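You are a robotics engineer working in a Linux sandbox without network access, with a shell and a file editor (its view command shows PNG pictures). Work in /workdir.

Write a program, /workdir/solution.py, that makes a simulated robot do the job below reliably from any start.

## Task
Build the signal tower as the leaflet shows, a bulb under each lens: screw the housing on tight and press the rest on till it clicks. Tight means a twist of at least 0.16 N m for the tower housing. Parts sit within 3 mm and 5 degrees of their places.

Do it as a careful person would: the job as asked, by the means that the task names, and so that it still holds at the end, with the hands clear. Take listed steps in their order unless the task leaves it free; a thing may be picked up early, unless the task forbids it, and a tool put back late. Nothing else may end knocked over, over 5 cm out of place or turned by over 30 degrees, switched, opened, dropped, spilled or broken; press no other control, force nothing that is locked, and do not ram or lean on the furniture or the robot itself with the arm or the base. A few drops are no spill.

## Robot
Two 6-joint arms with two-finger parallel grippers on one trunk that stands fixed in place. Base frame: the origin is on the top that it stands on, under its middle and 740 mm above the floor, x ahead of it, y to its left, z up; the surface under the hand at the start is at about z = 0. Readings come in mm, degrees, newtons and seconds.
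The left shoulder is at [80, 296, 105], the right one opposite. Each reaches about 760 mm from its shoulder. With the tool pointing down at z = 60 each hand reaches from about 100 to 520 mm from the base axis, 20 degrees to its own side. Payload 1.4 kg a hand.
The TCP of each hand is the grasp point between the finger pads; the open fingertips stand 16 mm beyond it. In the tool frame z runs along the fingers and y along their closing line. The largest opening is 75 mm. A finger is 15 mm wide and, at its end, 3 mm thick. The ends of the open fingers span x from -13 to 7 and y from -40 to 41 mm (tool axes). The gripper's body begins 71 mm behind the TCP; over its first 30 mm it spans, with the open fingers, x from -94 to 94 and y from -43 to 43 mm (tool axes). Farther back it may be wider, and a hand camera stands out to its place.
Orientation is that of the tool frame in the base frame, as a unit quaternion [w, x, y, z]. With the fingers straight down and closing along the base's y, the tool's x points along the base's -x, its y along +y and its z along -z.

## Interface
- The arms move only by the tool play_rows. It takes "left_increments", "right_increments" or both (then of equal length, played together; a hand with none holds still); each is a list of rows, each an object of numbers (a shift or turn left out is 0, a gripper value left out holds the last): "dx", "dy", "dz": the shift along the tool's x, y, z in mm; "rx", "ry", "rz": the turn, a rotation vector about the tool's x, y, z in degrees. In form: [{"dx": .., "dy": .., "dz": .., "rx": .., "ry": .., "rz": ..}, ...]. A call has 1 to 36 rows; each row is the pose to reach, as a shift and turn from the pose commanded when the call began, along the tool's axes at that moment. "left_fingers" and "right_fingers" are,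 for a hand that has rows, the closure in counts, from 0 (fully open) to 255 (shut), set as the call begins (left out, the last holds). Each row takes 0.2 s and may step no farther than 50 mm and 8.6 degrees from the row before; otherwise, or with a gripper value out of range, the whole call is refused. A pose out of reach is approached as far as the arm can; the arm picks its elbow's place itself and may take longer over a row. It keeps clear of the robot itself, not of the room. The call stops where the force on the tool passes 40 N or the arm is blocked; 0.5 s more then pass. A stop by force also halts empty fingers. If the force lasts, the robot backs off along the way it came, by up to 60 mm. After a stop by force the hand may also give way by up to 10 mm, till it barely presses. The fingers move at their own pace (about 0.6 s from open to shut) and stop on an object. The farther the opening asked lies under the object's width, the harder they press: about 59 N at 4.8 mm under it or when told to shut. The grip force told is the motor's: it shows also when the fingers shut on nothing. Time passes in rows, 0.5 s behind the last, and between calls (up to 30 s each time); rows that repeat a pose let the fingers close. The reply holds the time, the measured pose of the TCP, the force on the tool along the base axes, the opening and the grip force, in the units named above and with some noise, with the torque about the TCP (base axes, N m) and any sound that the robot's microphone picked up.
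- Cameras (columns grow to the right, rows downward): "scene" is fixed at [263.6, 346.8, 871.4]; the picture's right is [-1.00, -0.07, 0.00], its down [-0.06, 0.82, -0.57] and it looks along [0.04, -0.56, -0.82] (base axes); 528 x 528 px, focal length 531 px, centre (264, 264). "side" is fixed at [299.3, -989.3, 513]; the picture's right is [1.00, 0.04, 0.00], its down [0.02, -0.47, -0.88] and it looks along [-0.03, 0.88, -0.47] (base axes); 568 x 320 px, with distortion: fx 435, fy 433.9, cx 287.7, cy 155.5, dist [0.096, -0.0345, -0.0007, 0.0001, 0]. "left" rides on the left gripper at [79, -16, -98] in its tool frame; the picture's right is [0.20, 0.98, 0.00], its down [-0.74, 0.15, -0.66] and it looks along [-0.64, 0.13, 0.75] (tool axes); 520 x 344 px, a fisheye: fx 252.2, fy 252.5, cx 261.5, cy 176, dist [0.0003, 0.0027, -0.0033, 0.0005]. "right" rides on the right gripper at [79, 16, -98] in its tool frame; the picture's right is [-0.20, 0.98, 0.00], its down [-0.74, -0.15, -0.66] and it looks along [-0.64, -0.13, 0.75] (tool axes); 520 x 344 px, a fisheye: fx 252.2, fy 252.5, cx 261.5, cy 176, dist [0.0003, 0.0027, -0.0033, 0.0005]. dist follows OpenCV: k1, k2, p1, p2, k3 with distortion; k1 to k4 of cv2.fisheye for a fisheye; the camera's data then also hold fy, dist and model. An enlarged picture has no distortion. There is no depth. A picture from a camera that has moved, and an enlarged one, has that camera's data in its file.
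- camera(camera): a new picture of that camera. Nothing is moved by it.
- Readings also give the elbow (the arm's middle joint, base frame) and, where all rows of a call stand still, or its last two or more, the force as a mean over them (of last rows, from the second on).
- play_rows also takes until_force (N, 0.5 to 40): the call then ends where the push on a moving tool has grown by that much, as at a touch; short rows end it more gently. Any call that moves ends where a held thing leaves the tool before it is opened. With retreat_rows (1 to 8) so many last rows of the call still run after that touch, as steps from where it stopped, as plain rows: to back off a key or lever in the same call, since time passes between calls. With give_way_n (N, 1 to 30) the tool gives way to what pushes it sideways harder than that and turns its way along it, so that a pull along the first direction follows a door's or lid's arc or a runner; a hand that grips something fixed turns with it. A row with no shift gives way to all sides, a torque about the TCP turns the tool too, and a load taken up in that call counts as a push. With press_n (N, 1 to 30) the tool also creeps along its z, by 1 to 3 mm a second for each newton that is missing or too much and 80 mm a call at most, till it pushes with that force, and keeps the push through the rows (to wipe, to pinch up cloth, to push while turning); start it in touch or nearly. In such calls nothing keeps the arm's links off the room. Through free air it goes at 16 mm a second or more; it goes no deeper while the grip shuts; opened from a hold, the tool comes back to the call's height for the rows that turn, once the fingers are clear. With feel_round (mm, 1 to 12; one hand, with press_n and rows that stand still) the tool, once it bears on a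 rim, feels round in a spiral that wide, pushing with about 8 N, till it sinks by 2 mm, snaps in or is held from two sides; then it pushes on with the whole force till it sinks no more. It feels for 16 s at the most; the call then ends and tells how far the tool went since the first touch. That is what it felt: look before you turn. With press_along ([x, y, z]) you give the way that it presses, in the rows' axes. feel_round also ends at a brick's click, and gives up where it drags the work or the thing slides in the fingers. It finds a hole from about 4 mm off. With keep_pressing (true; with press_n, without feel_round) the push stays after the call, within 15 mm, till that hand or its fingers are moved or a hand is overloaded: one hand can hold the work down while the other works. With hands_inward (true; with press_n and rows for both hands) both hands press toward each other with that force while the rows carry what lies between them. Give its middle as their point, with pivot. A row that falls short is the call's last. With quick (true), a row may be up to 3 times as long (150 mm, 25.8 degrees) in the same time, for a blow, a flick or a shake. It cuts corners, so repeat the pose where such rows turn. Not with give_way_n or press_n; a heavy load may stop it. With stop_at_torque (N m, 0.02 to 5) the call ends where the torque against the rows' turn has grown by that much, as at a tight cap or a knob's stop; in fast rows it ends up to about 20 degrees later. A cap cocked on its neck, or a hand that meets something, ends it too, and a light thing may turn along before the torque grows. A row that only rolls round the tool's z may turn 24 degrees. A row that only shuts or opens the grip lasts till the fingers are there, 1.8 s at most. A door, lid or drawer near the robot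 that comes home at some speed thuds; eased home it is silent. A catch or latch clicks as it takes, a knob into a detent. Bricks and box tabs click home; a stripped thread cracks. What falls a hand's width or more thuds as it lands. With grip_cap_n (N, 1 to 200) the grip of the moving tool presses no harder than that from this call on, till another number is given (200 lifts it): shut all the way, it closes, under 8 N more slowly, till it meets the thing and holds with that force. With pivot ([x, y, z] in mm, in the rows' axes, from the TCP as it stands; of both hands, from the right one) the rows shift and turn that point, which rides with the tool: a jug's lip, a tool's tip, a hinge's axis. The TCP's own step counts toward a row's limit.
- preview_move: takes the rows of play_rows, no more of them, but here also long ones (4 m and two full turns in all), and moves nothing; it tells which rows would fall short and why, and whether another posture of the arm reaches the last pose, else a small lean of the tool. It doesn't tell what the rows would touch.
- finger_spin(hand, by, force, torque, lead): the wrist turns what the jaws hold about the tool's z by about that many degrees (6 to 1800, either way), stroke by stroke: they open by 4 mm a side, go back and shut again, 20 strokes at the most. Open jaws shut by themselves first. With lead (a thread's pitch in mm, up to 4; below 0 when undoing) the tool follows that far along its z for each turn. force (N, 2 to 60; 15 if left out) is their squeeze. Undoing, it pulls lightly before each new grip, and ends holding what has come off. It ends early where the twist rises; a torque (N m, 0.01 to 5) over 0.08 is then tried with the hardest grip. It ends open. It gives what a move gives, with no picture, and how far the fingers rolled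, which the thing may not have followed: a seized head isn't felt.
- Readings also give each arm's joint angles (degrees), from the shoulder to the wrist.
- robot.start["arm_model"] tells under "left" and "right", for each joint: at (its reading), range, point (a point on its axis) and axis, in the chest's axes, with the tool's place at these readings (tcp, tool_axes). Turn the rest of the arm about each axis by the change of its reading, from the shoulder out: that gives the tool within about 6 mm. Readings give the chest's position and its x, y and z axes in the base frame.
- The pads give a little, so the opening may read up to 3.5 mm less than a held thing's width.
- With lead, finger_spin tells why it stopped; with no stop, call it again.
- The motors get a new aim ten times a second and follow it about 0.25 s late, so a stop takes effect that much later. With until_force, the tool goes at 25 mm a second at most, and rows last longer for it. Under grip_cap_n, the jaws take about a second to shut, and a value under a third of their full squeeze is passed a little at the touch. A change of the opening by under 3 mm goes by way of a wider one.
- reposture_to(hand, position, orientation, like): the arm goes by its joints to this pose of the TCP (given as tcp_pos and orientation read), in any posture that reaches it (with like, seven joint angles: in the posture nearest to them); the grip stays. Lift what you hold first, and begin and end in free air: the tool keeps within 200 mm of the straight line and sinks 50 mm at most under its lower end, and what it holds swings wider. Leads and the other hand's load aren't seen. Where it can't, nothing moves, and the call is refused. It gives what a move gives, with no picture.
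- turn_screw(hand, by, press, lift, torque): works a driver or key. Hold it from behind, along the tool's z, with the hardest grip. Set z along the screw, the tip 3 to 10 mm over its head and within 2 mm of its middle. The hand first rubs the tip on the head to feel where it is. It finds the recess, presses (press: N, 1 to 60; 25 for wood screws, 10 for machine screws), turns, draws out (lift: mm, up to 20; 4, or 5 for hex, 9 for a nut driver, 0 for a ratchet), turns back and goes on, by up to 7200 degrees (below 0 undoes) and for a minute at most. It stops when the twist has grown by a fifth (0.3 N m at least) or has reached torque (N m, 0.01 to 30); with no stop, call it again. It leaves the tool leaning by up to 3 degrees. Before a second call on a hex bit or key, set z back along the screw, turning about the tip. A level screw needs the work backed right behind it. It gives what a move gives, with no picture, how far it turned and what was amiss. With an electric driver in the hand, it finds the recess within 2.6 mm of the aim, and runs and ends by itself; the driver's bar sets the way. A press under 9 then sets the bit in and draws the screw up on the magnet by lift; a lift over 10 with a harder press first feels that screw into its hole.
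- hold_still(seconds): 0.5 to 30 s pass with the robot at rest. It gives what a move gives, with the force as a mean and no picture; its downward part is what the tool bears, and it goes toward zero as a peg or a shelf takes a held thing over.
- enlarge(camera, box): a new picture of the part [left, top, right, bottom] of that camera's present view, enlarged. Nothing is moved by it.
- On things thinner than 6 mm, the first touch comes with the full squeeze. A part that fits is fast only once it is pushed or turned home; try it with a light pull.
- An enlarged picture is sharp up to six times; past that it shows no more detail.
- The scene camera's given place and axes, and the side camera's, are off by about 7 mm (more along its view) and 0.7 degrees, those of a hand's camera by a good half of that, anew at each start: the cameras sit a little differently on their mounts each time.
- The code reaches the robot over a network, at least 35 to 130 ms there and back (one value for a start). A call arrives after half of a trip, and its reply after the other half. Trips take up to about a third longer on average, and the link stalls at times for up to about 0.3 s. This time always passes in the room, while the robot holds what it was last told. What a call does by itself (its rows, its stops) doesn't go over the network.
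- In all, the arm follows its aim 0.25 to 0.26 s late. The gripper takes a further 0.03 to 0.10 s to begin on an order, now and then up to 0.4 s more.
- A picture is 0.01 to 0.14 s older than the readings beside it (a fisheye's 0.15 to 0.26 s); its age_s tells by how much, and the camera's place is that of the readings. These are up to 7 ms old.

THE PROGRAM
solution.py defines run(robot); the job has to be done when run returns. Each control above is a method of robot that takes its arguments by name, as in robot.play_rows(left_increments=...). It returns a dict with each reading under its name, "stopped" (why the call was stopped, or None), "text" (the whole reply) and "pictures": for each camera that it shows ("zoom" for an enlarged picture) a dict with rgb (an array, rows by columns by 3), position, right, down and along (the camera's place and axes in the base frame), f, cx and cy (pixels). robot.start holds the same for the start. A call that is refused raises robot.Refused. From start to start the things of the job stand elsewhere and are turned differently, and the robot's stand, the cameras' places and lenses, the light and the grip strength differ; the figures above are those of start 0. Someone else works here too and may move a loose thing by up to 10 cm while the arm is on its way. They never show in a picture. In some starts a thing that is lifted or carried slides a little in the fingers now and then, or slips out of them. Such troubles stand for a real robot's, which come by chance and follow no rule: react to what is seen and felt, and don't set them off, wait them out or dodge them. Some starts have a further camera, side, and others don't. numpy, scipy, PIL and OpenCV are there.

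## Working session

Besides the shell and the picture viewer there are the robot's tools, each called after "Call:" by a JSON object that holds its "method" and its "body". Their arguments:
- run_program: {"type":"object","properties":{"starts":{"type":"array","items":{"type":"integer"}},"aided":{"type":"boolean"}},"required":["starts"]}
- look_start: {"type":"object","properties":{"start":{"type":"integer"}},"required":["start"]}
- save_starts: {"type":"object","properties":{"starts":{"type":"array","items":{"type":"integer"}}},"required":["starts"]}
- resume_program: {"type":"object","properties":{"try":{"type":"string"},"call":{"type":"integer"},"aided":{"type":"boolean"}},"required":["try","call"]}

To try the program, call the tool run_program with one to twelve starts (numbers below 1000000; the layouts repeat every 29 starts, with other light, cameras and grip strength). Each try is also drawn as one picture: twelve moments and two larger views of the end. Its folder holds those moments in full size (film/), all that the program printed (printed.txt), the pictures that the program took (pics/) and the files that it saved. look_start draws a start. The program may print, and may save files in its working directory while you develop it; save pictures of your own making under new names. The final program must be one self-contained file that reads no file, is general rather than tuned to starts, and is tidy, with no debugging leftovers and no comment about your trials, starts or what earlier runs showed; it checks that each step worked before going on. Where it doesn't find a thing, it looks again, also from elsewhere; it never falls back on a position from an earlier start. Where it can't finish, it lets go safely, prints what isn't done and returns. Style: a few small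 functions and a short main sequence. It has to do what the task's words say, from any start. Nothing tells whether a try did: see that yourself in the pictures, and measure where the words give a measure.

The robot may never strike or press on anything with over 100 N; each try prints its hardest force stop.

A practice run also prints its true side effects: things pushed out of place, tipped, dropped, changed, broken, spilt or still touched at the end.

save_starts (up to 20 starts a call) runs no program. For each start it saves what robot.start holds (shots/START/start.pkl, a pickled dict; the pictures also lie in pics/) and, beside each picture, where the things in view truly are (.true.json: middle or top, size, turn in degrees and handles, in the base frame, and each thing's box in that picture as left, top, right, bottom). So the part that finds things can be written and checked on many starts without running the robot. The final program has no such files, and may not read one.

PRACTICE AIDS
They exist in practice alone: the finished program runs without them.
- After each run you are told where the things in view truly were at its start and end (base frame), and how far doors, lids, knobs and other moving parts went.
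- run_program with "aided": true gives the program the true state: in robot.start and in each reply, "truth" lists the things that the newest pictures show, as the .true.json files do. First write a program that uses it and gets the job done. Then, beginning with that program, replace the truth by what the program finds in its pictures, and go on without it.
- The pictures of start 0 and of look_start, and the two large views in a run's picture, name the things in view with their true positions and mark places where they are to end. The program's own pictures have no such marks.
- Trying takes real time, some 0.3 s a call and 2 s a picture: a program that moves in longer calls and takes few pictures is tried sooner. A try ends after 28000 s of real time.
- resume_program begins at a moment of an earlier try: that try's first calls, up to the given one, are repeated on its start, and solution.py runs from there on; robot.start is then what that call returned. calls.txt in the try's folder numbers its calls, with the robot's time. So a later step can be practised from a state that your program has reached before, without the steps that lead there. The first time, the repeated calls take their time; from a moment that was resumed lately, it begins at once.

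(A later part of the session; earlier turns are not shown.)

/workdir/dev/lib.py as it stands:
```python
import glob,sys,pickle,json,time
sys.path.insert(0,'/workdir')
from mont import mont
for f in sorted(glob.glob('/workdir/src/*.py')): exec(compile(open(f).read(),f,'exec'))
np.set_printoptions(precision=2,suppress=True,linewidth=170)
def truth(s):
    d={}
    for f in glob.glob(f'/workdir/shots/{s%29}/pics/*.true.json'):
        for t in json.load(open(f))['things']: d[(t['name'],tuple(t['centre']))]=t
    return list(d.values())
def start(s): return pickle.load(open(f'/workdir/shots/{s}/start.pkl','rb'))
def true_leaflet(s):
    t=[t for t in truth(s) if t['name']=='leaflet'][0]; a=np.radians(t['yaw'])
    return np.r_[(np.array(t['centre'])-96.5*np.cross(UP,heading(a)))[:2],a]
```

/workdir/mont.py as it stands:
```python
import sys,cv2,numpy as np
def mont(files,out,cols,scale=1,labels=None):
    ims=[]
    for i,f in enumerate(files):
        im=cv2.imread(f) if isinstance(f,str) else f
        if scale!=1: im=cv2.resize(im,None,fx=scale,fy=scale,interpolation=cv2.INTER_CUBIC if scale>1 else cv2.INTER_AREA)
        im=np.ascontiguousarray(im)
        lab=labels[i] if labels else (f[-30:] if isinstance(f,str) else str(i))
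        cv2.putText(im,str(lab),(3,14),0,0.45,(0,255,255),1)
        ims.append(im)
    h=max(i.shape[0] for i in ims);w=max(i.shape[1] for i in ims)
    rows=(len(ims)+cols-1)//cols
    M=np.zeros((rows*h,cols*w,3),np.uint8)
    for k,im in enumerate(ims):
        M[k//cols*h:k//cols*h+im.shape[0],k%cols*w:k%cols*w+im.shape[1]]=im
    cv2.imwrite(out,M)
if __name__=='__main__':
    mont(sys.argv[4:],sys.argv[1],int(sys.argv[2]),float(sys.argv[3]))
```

View /workdir/start0/pics/000_scene.png

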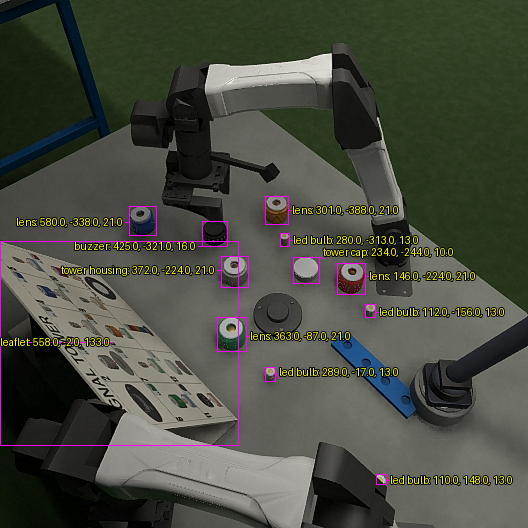

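```bash
cd /workdir; ls runs/009_start9 runs/009_start9/*/ runs/007_start14/pics; cat lay.py; python3 - <<'E'
import sys; sys.path.insert(0,'dev')
from lib import *
for s in range(29):
    T=truth(s)
    print(s, 'leaf',true_leaflet(s)*[1,1,57.3], ' '.join(f"{t['name'].split()[-1][0:2]}({t['centre'][0]},{t['centre'][1]})" for t in T if t['name']!='leaflet'))
print(truth(0)[0])
print(start(0).keys())
E
```

```text
runs/007_start14/pics:
000_left.json
000_left.png
000_right.json
000_right.png
000_scene.json
000_scene.png
000_side.json
000_side.png
001_zoom.json
001_zoom.png
002_zoom.json
002_zoom.png
003_zoom.json
003_zoom.png
004_zoom.json
004_zoom.png
005_zoom.json
005_zoom.png
006_zoom.json
006_zoom.png
007_zoom.json
007_zoom.png
008_zoom.json
008_zoom.png
009_zoom.json
009_zoom.png
010_zoom.json
010_zoom.png
011_zoom.json
011_zoom.png
012_zoom.json
012_zoom.png
013_zoom.json
013_zoom.png
014_zoom.json
014_zoom.png
015_zoom.json
015_zoom.png
016_zoom.json
016_zoom.png
017_zoom.json
017_zoom.png
018_zoom.json
018_zoom.png
019_zoom.json
019_zoom.png
020_zoom.json
020_zoom.png
021_zoom.json
021_zoom.png
022_zoom.json
022_zoom.png
023_zoom.json
023_zoom.png
024_zoom.json
024_zoom.png

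runs/009_start9:
calls.txt
film
film.png
log.pkl
pics
printed.txt
solution.py

runs/009_start9/film/:
00_0s.png
01_8s.png
02_8s.png
03_8s.png
04_13s.png
05_19s.png
06_19s.png
07_24s.png
08_31s.png
09_36s.png
10_36s.png
11_38s.png

runs/009_start9/pics/:
000_left.json
000_left.png
000_right.json
000_right.png
000_scene.json
000_scene.png
000_side.json
000_side.png
004_scene.json
004_scene.png
005_zoom.json
005_zoom.png
006_zoom.json
006_zoom.png
007_zoom.json
007_zoom.png
008_zoom.json
008_zoom.png
009_zoom.json
009_zoom.png
010_zoom.json
010_zoom.png
011_zoom.json
011_zoom.png
012_zoom.json
012_zoom.png
013_zoom.json
013_zoom.png
014_zoom.json
014_zoom.png
015_zoom.json
015_zoom.png
016_zoom.json
016_zoom.png
019_left.json
019_left.png
021_left.json
021_left.png
024_left.json
024_left.png
026_left.json
026_left.png
029_left.json
029_left.png
032_right.json
032_right.png
035_right.json
035_right.png
037_right.json
037_right.png
import json,glob,pickle,numpy as np
def things(s):
    d={}
    for f in glob.glob(f'shots/{s}/pics/*.true.json'):
        for t in json.load(open(f))['things']:
            d[(t['name'],tuple(t['centre']))]=t
    return list(d.values())
if __name__=='__main__':
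  for s in range(40):
    if s==36: continue
    st=pickle.load(open(f'shots/{s}/start.pkl','rb'))
    T=things(s)
    print(s,list(st['pictures']),st['left_tcp_pos'],st['right_tcp_pos'],st['pictures']['scene']['position'],st['pictures']['scene']['f'], 'side' in st['pictures'] and st['pictures']['side']['position'])
    print('   ',' '.join(f"{t['name'].split()[-1][:4]}({t['centre'][0]:.0f},{t['centre'][1]:.0f}"+(f",{t['yaw']}" if t['name']=='leaflet' else '')+(f" tilt{t['tilt']}" if t['tilt'] else '')+")" for t in sorted(T,key=lambda t:t['name'])))
0 leaf [494.69 -74.83 -41.  ] ho(372.0,-224.0) bu(289.0,-17.0) le(580.0,-338.0) bu(110.0,148.0) le(363.0,-87.0) bu(112.0,-156.0) le(301.0,-388.0) bu(280.0,-313.0) le(146.0,-224.0) bu(425.0,-321.0) ca(234.0,-244.0)
1 leaf [ 508.95  124.35 -125.01] ho(107.0,-19.0) bu(241.0,186.0) le(205.0,-53.0) bu(438.0,258.0) le(322.0,384.0) bu(242.0,277.0) le(317.0,111.0) bu(382.0,297.0) le(525.0,592.0) bu(152.0,102.0) ca(539.0,300.0)
2 leaf [491.74  55.73 -94.01] ho(389.0,-217.0) bu(294.0,9.0) le(301.0,-148.0) bu(407.0,133.0) le(174.0,452.0) bu(350.0,374.0) le(179.0,-169.0) bu(79.0,150.0) le(196.0,132.0) bu(351.0,224.0) ca(260.0,445.0)
3 leaf [ 504.29   74.57 -132.01] ho(216.0,-110.0) bu(474.0,225.0) le(406.0,139.0) bu(289.0,263.0) le(262.0,338.0) bu(592.0,231.0) le(246.0,183.0) bu(338.0,317.0) le(611.0,466.0) bu(93.0,42.0) ca(518.0,271.0)
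4 leaf [503.08 -74.03 -50.  ] ho(409.0,-519.0) bu(196.0,-363.0) le(592.0,-330.0) bu(447.0,-275.0) le(395.0,-83.0) bu(169.0,-275.0) le(384.0,-381.0) bu(246.0,-315.0) le(267.0,-16.0) bu(299.0,-267.0) ca(10.0,-123.0)
5 leaf [538.91 137.03  -6.  ] ho(464.0,-195.0) bu(198.0,69.0) le(783.0,27.0) bu(396.0,75.0) le(175.0,135.0) bu(570.0,-75.0) le(389.0,-94.0) bu(445.0,-127.0) le(295.0,17.0) bu(512.0,30.0) ca(34.0,-113.0)
6 leaf [482.5  168.   -90.01] ho(157.0,-150.0) bu(203.0,362.0) le(445.0,-137.0) bu(335.0,416.0) le(340.0,85.0) bu(346.0,237.0) le(250.0,65.0) bu(133.0,467.0) le(375.0,164.0) bu(153.0,239.0) ca(433.0,530.0)
7 leaf [ 478.01   86.73 -129.01] ho(253.0,299.0) bu(607.0,431.0) le(101.0,-54.0) bu(231.0,108.0) le(491.0,272.0) bu(565.0,326.0) le(159.0,177.0) bu(304.0,139.0) le(443.0,527.0) bu(402.0,132.0) ca(343.0,487.0)
8 leaf [ 532.08  139.03 -130.01] ho(182.0,234.0) bu(495.0,341.0) le(177.0,50.0) bu(233.0,323.0) le(547.0,290.0) bu(449.0,306.0) le(426.0,225.0) bu(544.0,503.0) le(360.0,531.0) bu(349.0,300.0) ca(650.0,474.0)
9 leaf [441.37 -87.56 178.01] ho(52.0,111.0) bu(326.0,230.0) le(31.0,-112.0) bu(743.0,165.0) le(142.0,18.0) bu(698.0,44.0) le(240.0,267.0) bu(169.0,97.0) le(419.0,163.0) bu(275.0,141.0) ca(768.0,-19.0)
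10 leaf [496.74 245.73 -94.01] ho(154.0,209.0) bu(192.0,334.0) le(203.0,101.0) bu(149.0,346.0) le(402.0,266.0) bu(215.0,227.0) le(120.0,-14.0) bu(121.0,408.0) le(263.0,714.0) bu(377.0,353.0) ca(392.0,444.0)
11 leaf [ 476.58  129.03 -134.01] ho(88.0,56.0) bu(501.0,296.0) le(252.0,130.0) bu(570.0,270.0) le(326.0,282.0) bu(362.0,107.0) le(442.0,259.0) bu(286.0,392.0) le(590.0,556.0) bu(234.0,230.0) ca(343.0,479.0)
12 leaf [ 488.44 -137.43  -82.01] ho(136.0,-41.0) bu(245.0,-313.0) le(223.0,-432.0) bu(415.0,112.0) le(379.0,-148.0) bu(383.0,40.0) le(363.0,-575.0) bu(250.0,-276.0) le(337.0,226.0) bu(328.0,-320.0) ca(159.0,120.0)
13 leaf [ 447.76   31.24 -135.01] ho(138.0,185.0) bu(332.0,448.0) le(270.0,168.0) bu(363.0,290.0) le(581.0,375.0) bu(260.0,423.0) le(188.0,-104.0) bu(164.0,42.0) le(673.0,334.0) bu(499.0,196.0) ca(584.0,613.0)
14 leaf [ 525.43  108.71 -138.01] ho(249.0,247.0) bu(610.0,313.0) le(207.0,48.0) bu(445.0,291.0) le(503.0,223.0) bu(370.0,498.0) le(296.0,162.0) bu(608.0,258.0) le(694.0,341.0) bu(264.0,366.0) ca(639.0,413.0)
15 leaf [ 464.5  -157.    -90.01] ho(360.0,-255.0) bu(398.0,48.0) le(238.0,-240.0) bu(336.0,195.0) le(257.0,256.0) bu(392.0,7.0) le(205.0,-325.0) bu(146.0,-151.0) le(191.0,166.0) bu(363.0,-416.0) ca(413.0,207.0)
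16 leaf [ 462.17   67.31 -131.01] ho(104.0,40.0) bu(509.0,196.0) le(203.0,160.0) bu(432.0,130.0) le(441.0,221.0) bu(583.0,354.0) le(313.0,103.0) bu(630.0,273.0) le(506.0,299.0) bu(156.0,263.0) ca(474.0,535.0)
17 leaf [ 523.42   95.81 -133.01] ho(199.0,93.0) bu(554.0,228.0) le(326.0,300.0) bu(228.0,193.0) le(245.0,419.0) bu(601.0,477.0) le(186.0,-14.0) bu(413.0,579.0) le(495.0,199.0) bu(407.0,95.0) ca(618.0,399.0)
18 leaf [ 501.97  113.42 -136.01] ho(272.0,104.0) bu(255.0,222.0) le(180.0,9.0) bu(436.0,264.0) le(608.0,401.0) bu(446.0,209.0) le(308.0,329.0) bu(197.0,302.0) le(588.0,529.0) bu(417.0,126.0) ca(344.0,469.0)
19 leaf [ 443.59   35.04 -142.01] ho(189.0,136.0) bu(642.0,411.0) le(234.0,-2.0) bu(307.0,288.0) le(452.0,222.0) bu(368.0,459.0) le(123.0,-102.0) bu(365.0,398.0) le(489.0,293.0) bu(357.0,105.0) ca(235.0,350.0)
20 leaf [494.74 -15.27 -94.01] ho(231.0,-387.0) bu(198.0,-145.0) le(188.0,-211.0) bu(314.0,94.0) le(311.0,244.0) bu(349.0,-180.0) le(269.0,-196.0) bu(396.0,-237.0) le(137.0,-131.0) bu(410.0,-453.0) ca(344.0,-27.0)
21 leaf [ 456.58   24.03 -134.01] ho(149.0,225.0) bu(398.0,106.0) le(118.0,96.0) bu(218.0,166.0) le(361.0,463.0) bu(241.0,339.0) le(289.0,217.0) bu(299.0,26.0) le(638.0,432.0) bu(127.0,-57.0) ca(516.0,312.0)
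22 leaf [ 536.76  126.24 -135.01] ho(349.0,83.0) bu(403.0,405.0) le(177.0,-64.0) bu(510.0,299.0) le(657.0,390.0) bu(511.0,212.0) le(250.0,184.0) bu(514.0,360.0) le(441.0,121.0) bu(234.0,346.0) ca(425.0,494.0)
23 leaf [ 519.04  111.   -146.01] ho(306.0,73.0) bu(361.0,292.0) le(421.0,166.0) bu(564.0,301.0) le(501.0,239.0) bu(712.0,419.0) le(123.0,72.0) bu(656.0,372.0) le(490.0,558.0) bu(202.0,212.0) ca(344.0,408.0)
24 leaf [ 451.96   74.41 -128.01] ho(267.0,34.0) bu(596.0,403.0) le(345.0,130.0) bu(480.0,533.0) le(296.0,468.0) bu(520.0,344.0) le(134.0,5.0) bu(472.0,318.0) le(423.0,471.0) bu(359.0,315.0) ca(541.0,274.0)
25 leaf [ 445.01   61.73 -129.01] ho(235.0,309.0) bu(405.0,145.0) le(151.0,-94.0) bu(627.0,518.0) le(581.0,388.0) bu(381.0,110.0) le(117.0,180.0) bu(279.0,188.0) le(324.0,497.0) bu(473.0,271.0) ca(682.0,325.0)
26 leaf [ 516.07  142.56 -123.01] ho(267.0,340.0) bu(435.0,246.0) le(257.0,-30.0) bu(618.0,500.0) le(246.0,251.0) bu(272.0,79.0) le(220.0,159.0) bu(545.0,525.0) le(458.0,509.0) bu(184.0,69.0) ca(650.0,437.0)
27 leaf [ 542.01  126.73 -129.01] ho(224.0,114.0) bu(257.0,286.0) le(44.0,119.0) bu(555.0,401.0) le(568.0,291.0) bu(326.0,523.0) le(149.0,16.0) bu(284.0,138.0) le(673.0,394.0) bu(459.0,261.0) ca(378.0,434.0)
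28 leaf [426.74 -83.73 -86.01] ho(241.0,-327.0) bu(329.0,113.0) le(209.0,-188.0) bu(297.0,173.0) le(105.0,35.0) bu(143.0,-55.0) le(93.0,-129.0) bu(337.0,173.0) le(288.0,-166.0) bu(270.0,27.0) ca(430.0,238.0)
{'name': 'tower housing', 'centre': [372.0, -224.0, 21.0], 'size': [50.0, 50.0, 41.0], 'yaw': -113.0, 'tilt': 0, 'foot_top_z': [0.0, 41.0]}
dict_keys(['stopped', 'text', 't', 'left_tcp_pos', 'left_orientation', 'left_force', 'left_ft_torque', 'left_opening', 'left_gripper_force', 'left_joint angles', 'left_elbow', 'right_tcp_pos', 'right_orientation', 'right_force', 'right_ft_torque', 'right_opening', 'right_gripper_force', 'right_joint angles', 'right_elbow', 'chest position', 'chest axes', 'pictures', 'arm_model'])
```

View /workdir/runs/009_start9/film.png

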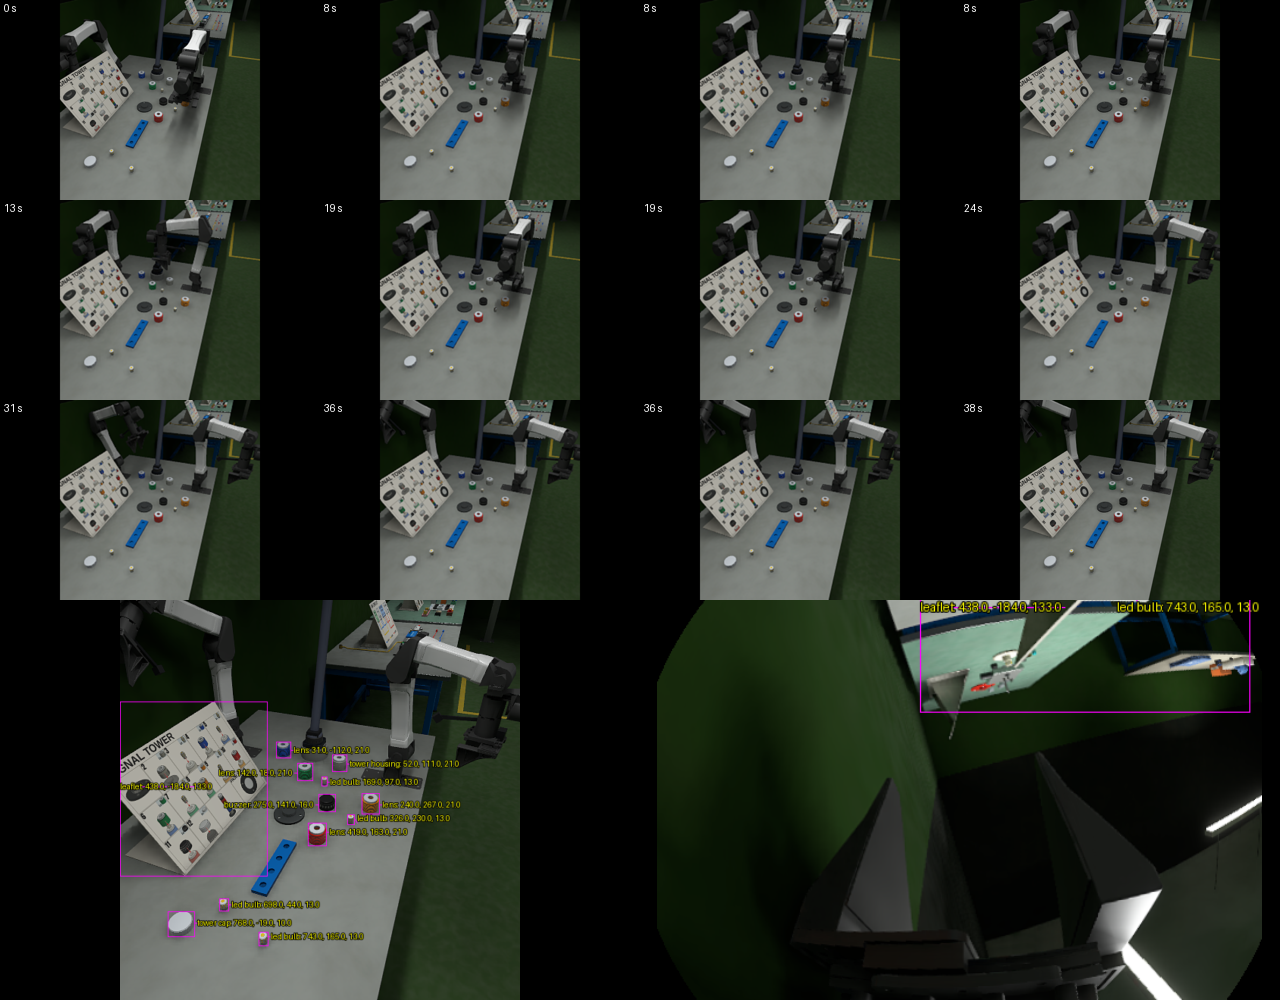

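```bash
cd /workdir; python3 mont.py v/a.png 6 0.6 $(for s in 0 1 2 3 4 5 6 7 8 9 10 11 12 13 14 15 16 17; do ls shots/$s/pics/*scene.png; done)
```

```text
(no output)
```

View /workdir/v/a.png

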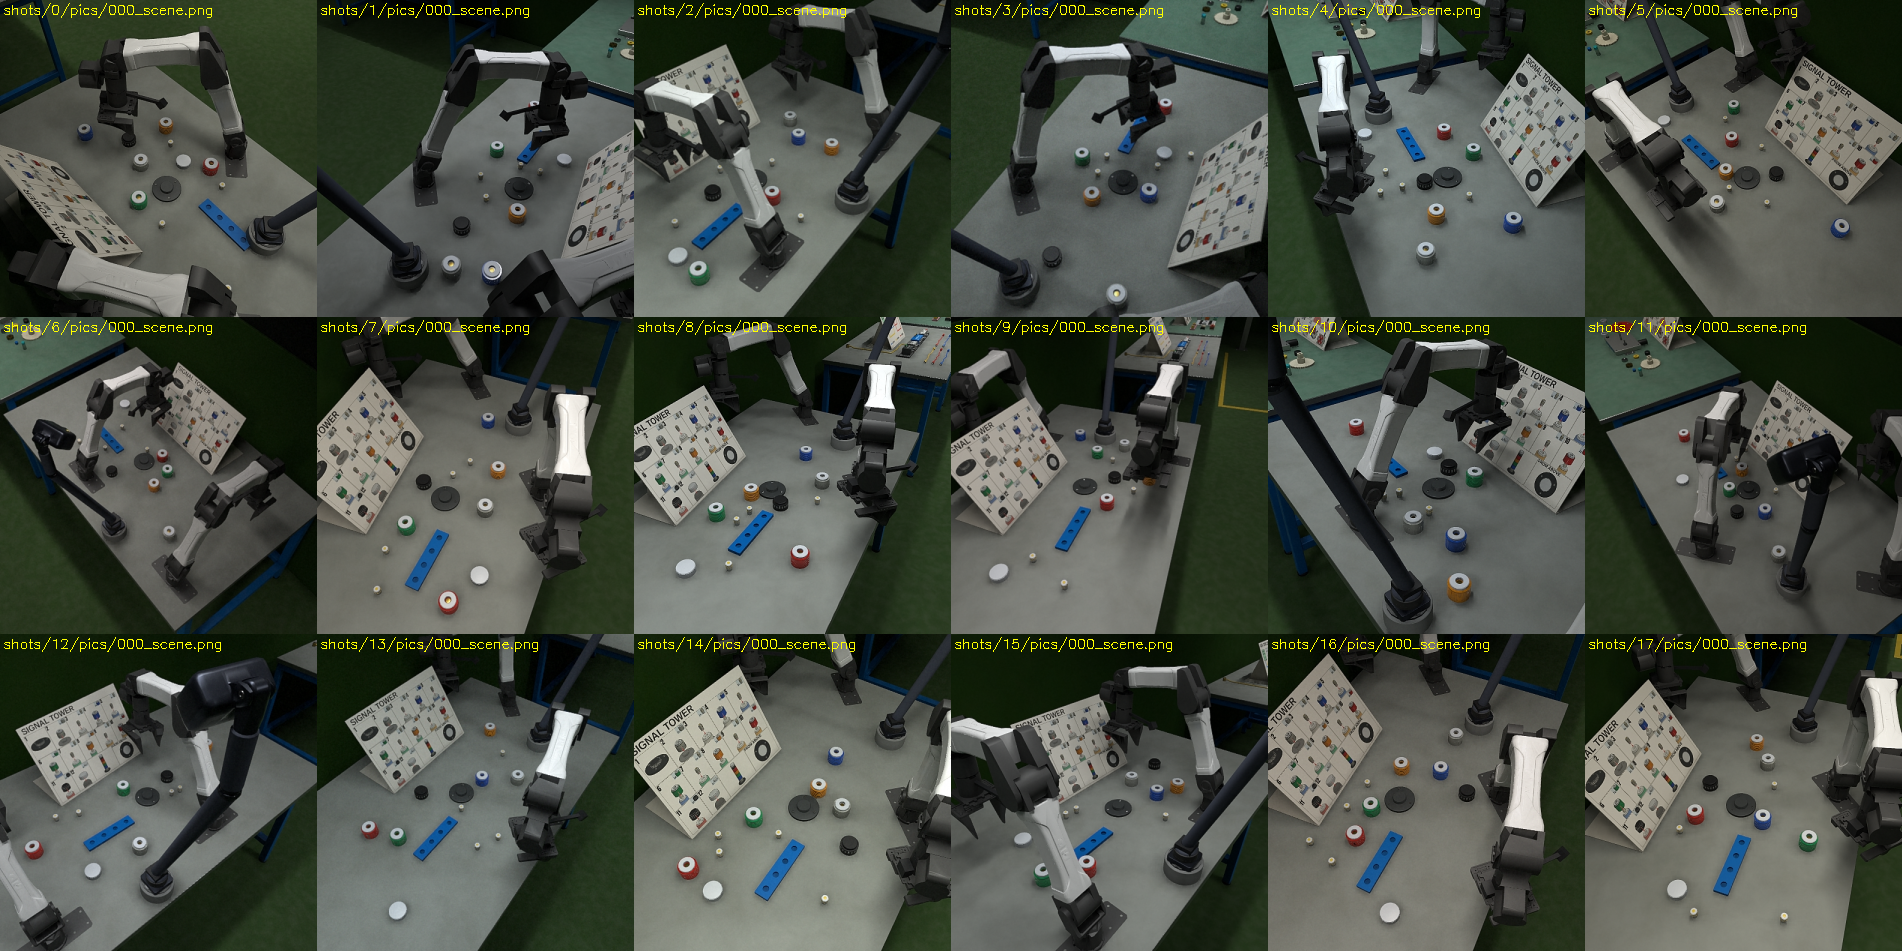

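```bash
cd /workdir; ls runs/008_start23/pics/*.png; cat runs/008_start23/calls.txt | cut -c1-200; python3 mont.py v/a.png 4 0.9 $(ls runs/008_start23/pics/*zoom.png | head -12); python3 mont.py v/b.png 6 0.6 runs/007_start14/pics/*zoom.png
```

```text
runs/008_start23/pics/000_left.png
runs/008_start23/pics/000_right.png
runs/008_start23/pics/000_scene.png
runs/008_start23/pics/000_side.png
runs/008_start23/pics/003_zoom.png
runs/008_start23/pics/007_zoom.png
runs/008_start23/pics/010_zoom.png
runs/008_start23/pics/014_zoom.png
runs/008_start23/pics/016_zoom.png
runs/008_start23/pics/017_left.png
runs/008_start23/pics/020_zoom.png
runs/008_start23/pics/021_left.png
runs/008_start23/pics/023_zoom.png
runs/008_start23/pics/024_left.png
runs/008_start23/pics/026_zoom.png
runs/008_start23/pics/027_left.png
runs/008_start23/pics/030_zoom.png
runs/008_start23/pics/031_left.png
1 3.2 s play_rows
2 4.4 s play_rows
3 4.6 s enlarge
4 6.2 s play_rows
5 7.5 s play_rows
6 7.6 s enlarge
7 9.6 s play_rows
8 10.8 s play_rows
9 10.9 s enlarge
10 12.2 s play_rows
11 13.4 s play_rows
12 13.6 s enlarge
13 15.7 s play_rows
14 15.8 s enlarge
15 15.9 s camera
16 17.8 s play_rows
17 17.9 s enlarge
18 18.0 s camera
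19 19.8 s play_rows
20 19.9 s enlarge
21 20.1 s camera
22 21.9 s play_rows
23 22.1 s enlarge
24 22.2 s camera
25 24.0 s play_rows
26 24.1 s enlarge
27 24.3 s camera
```

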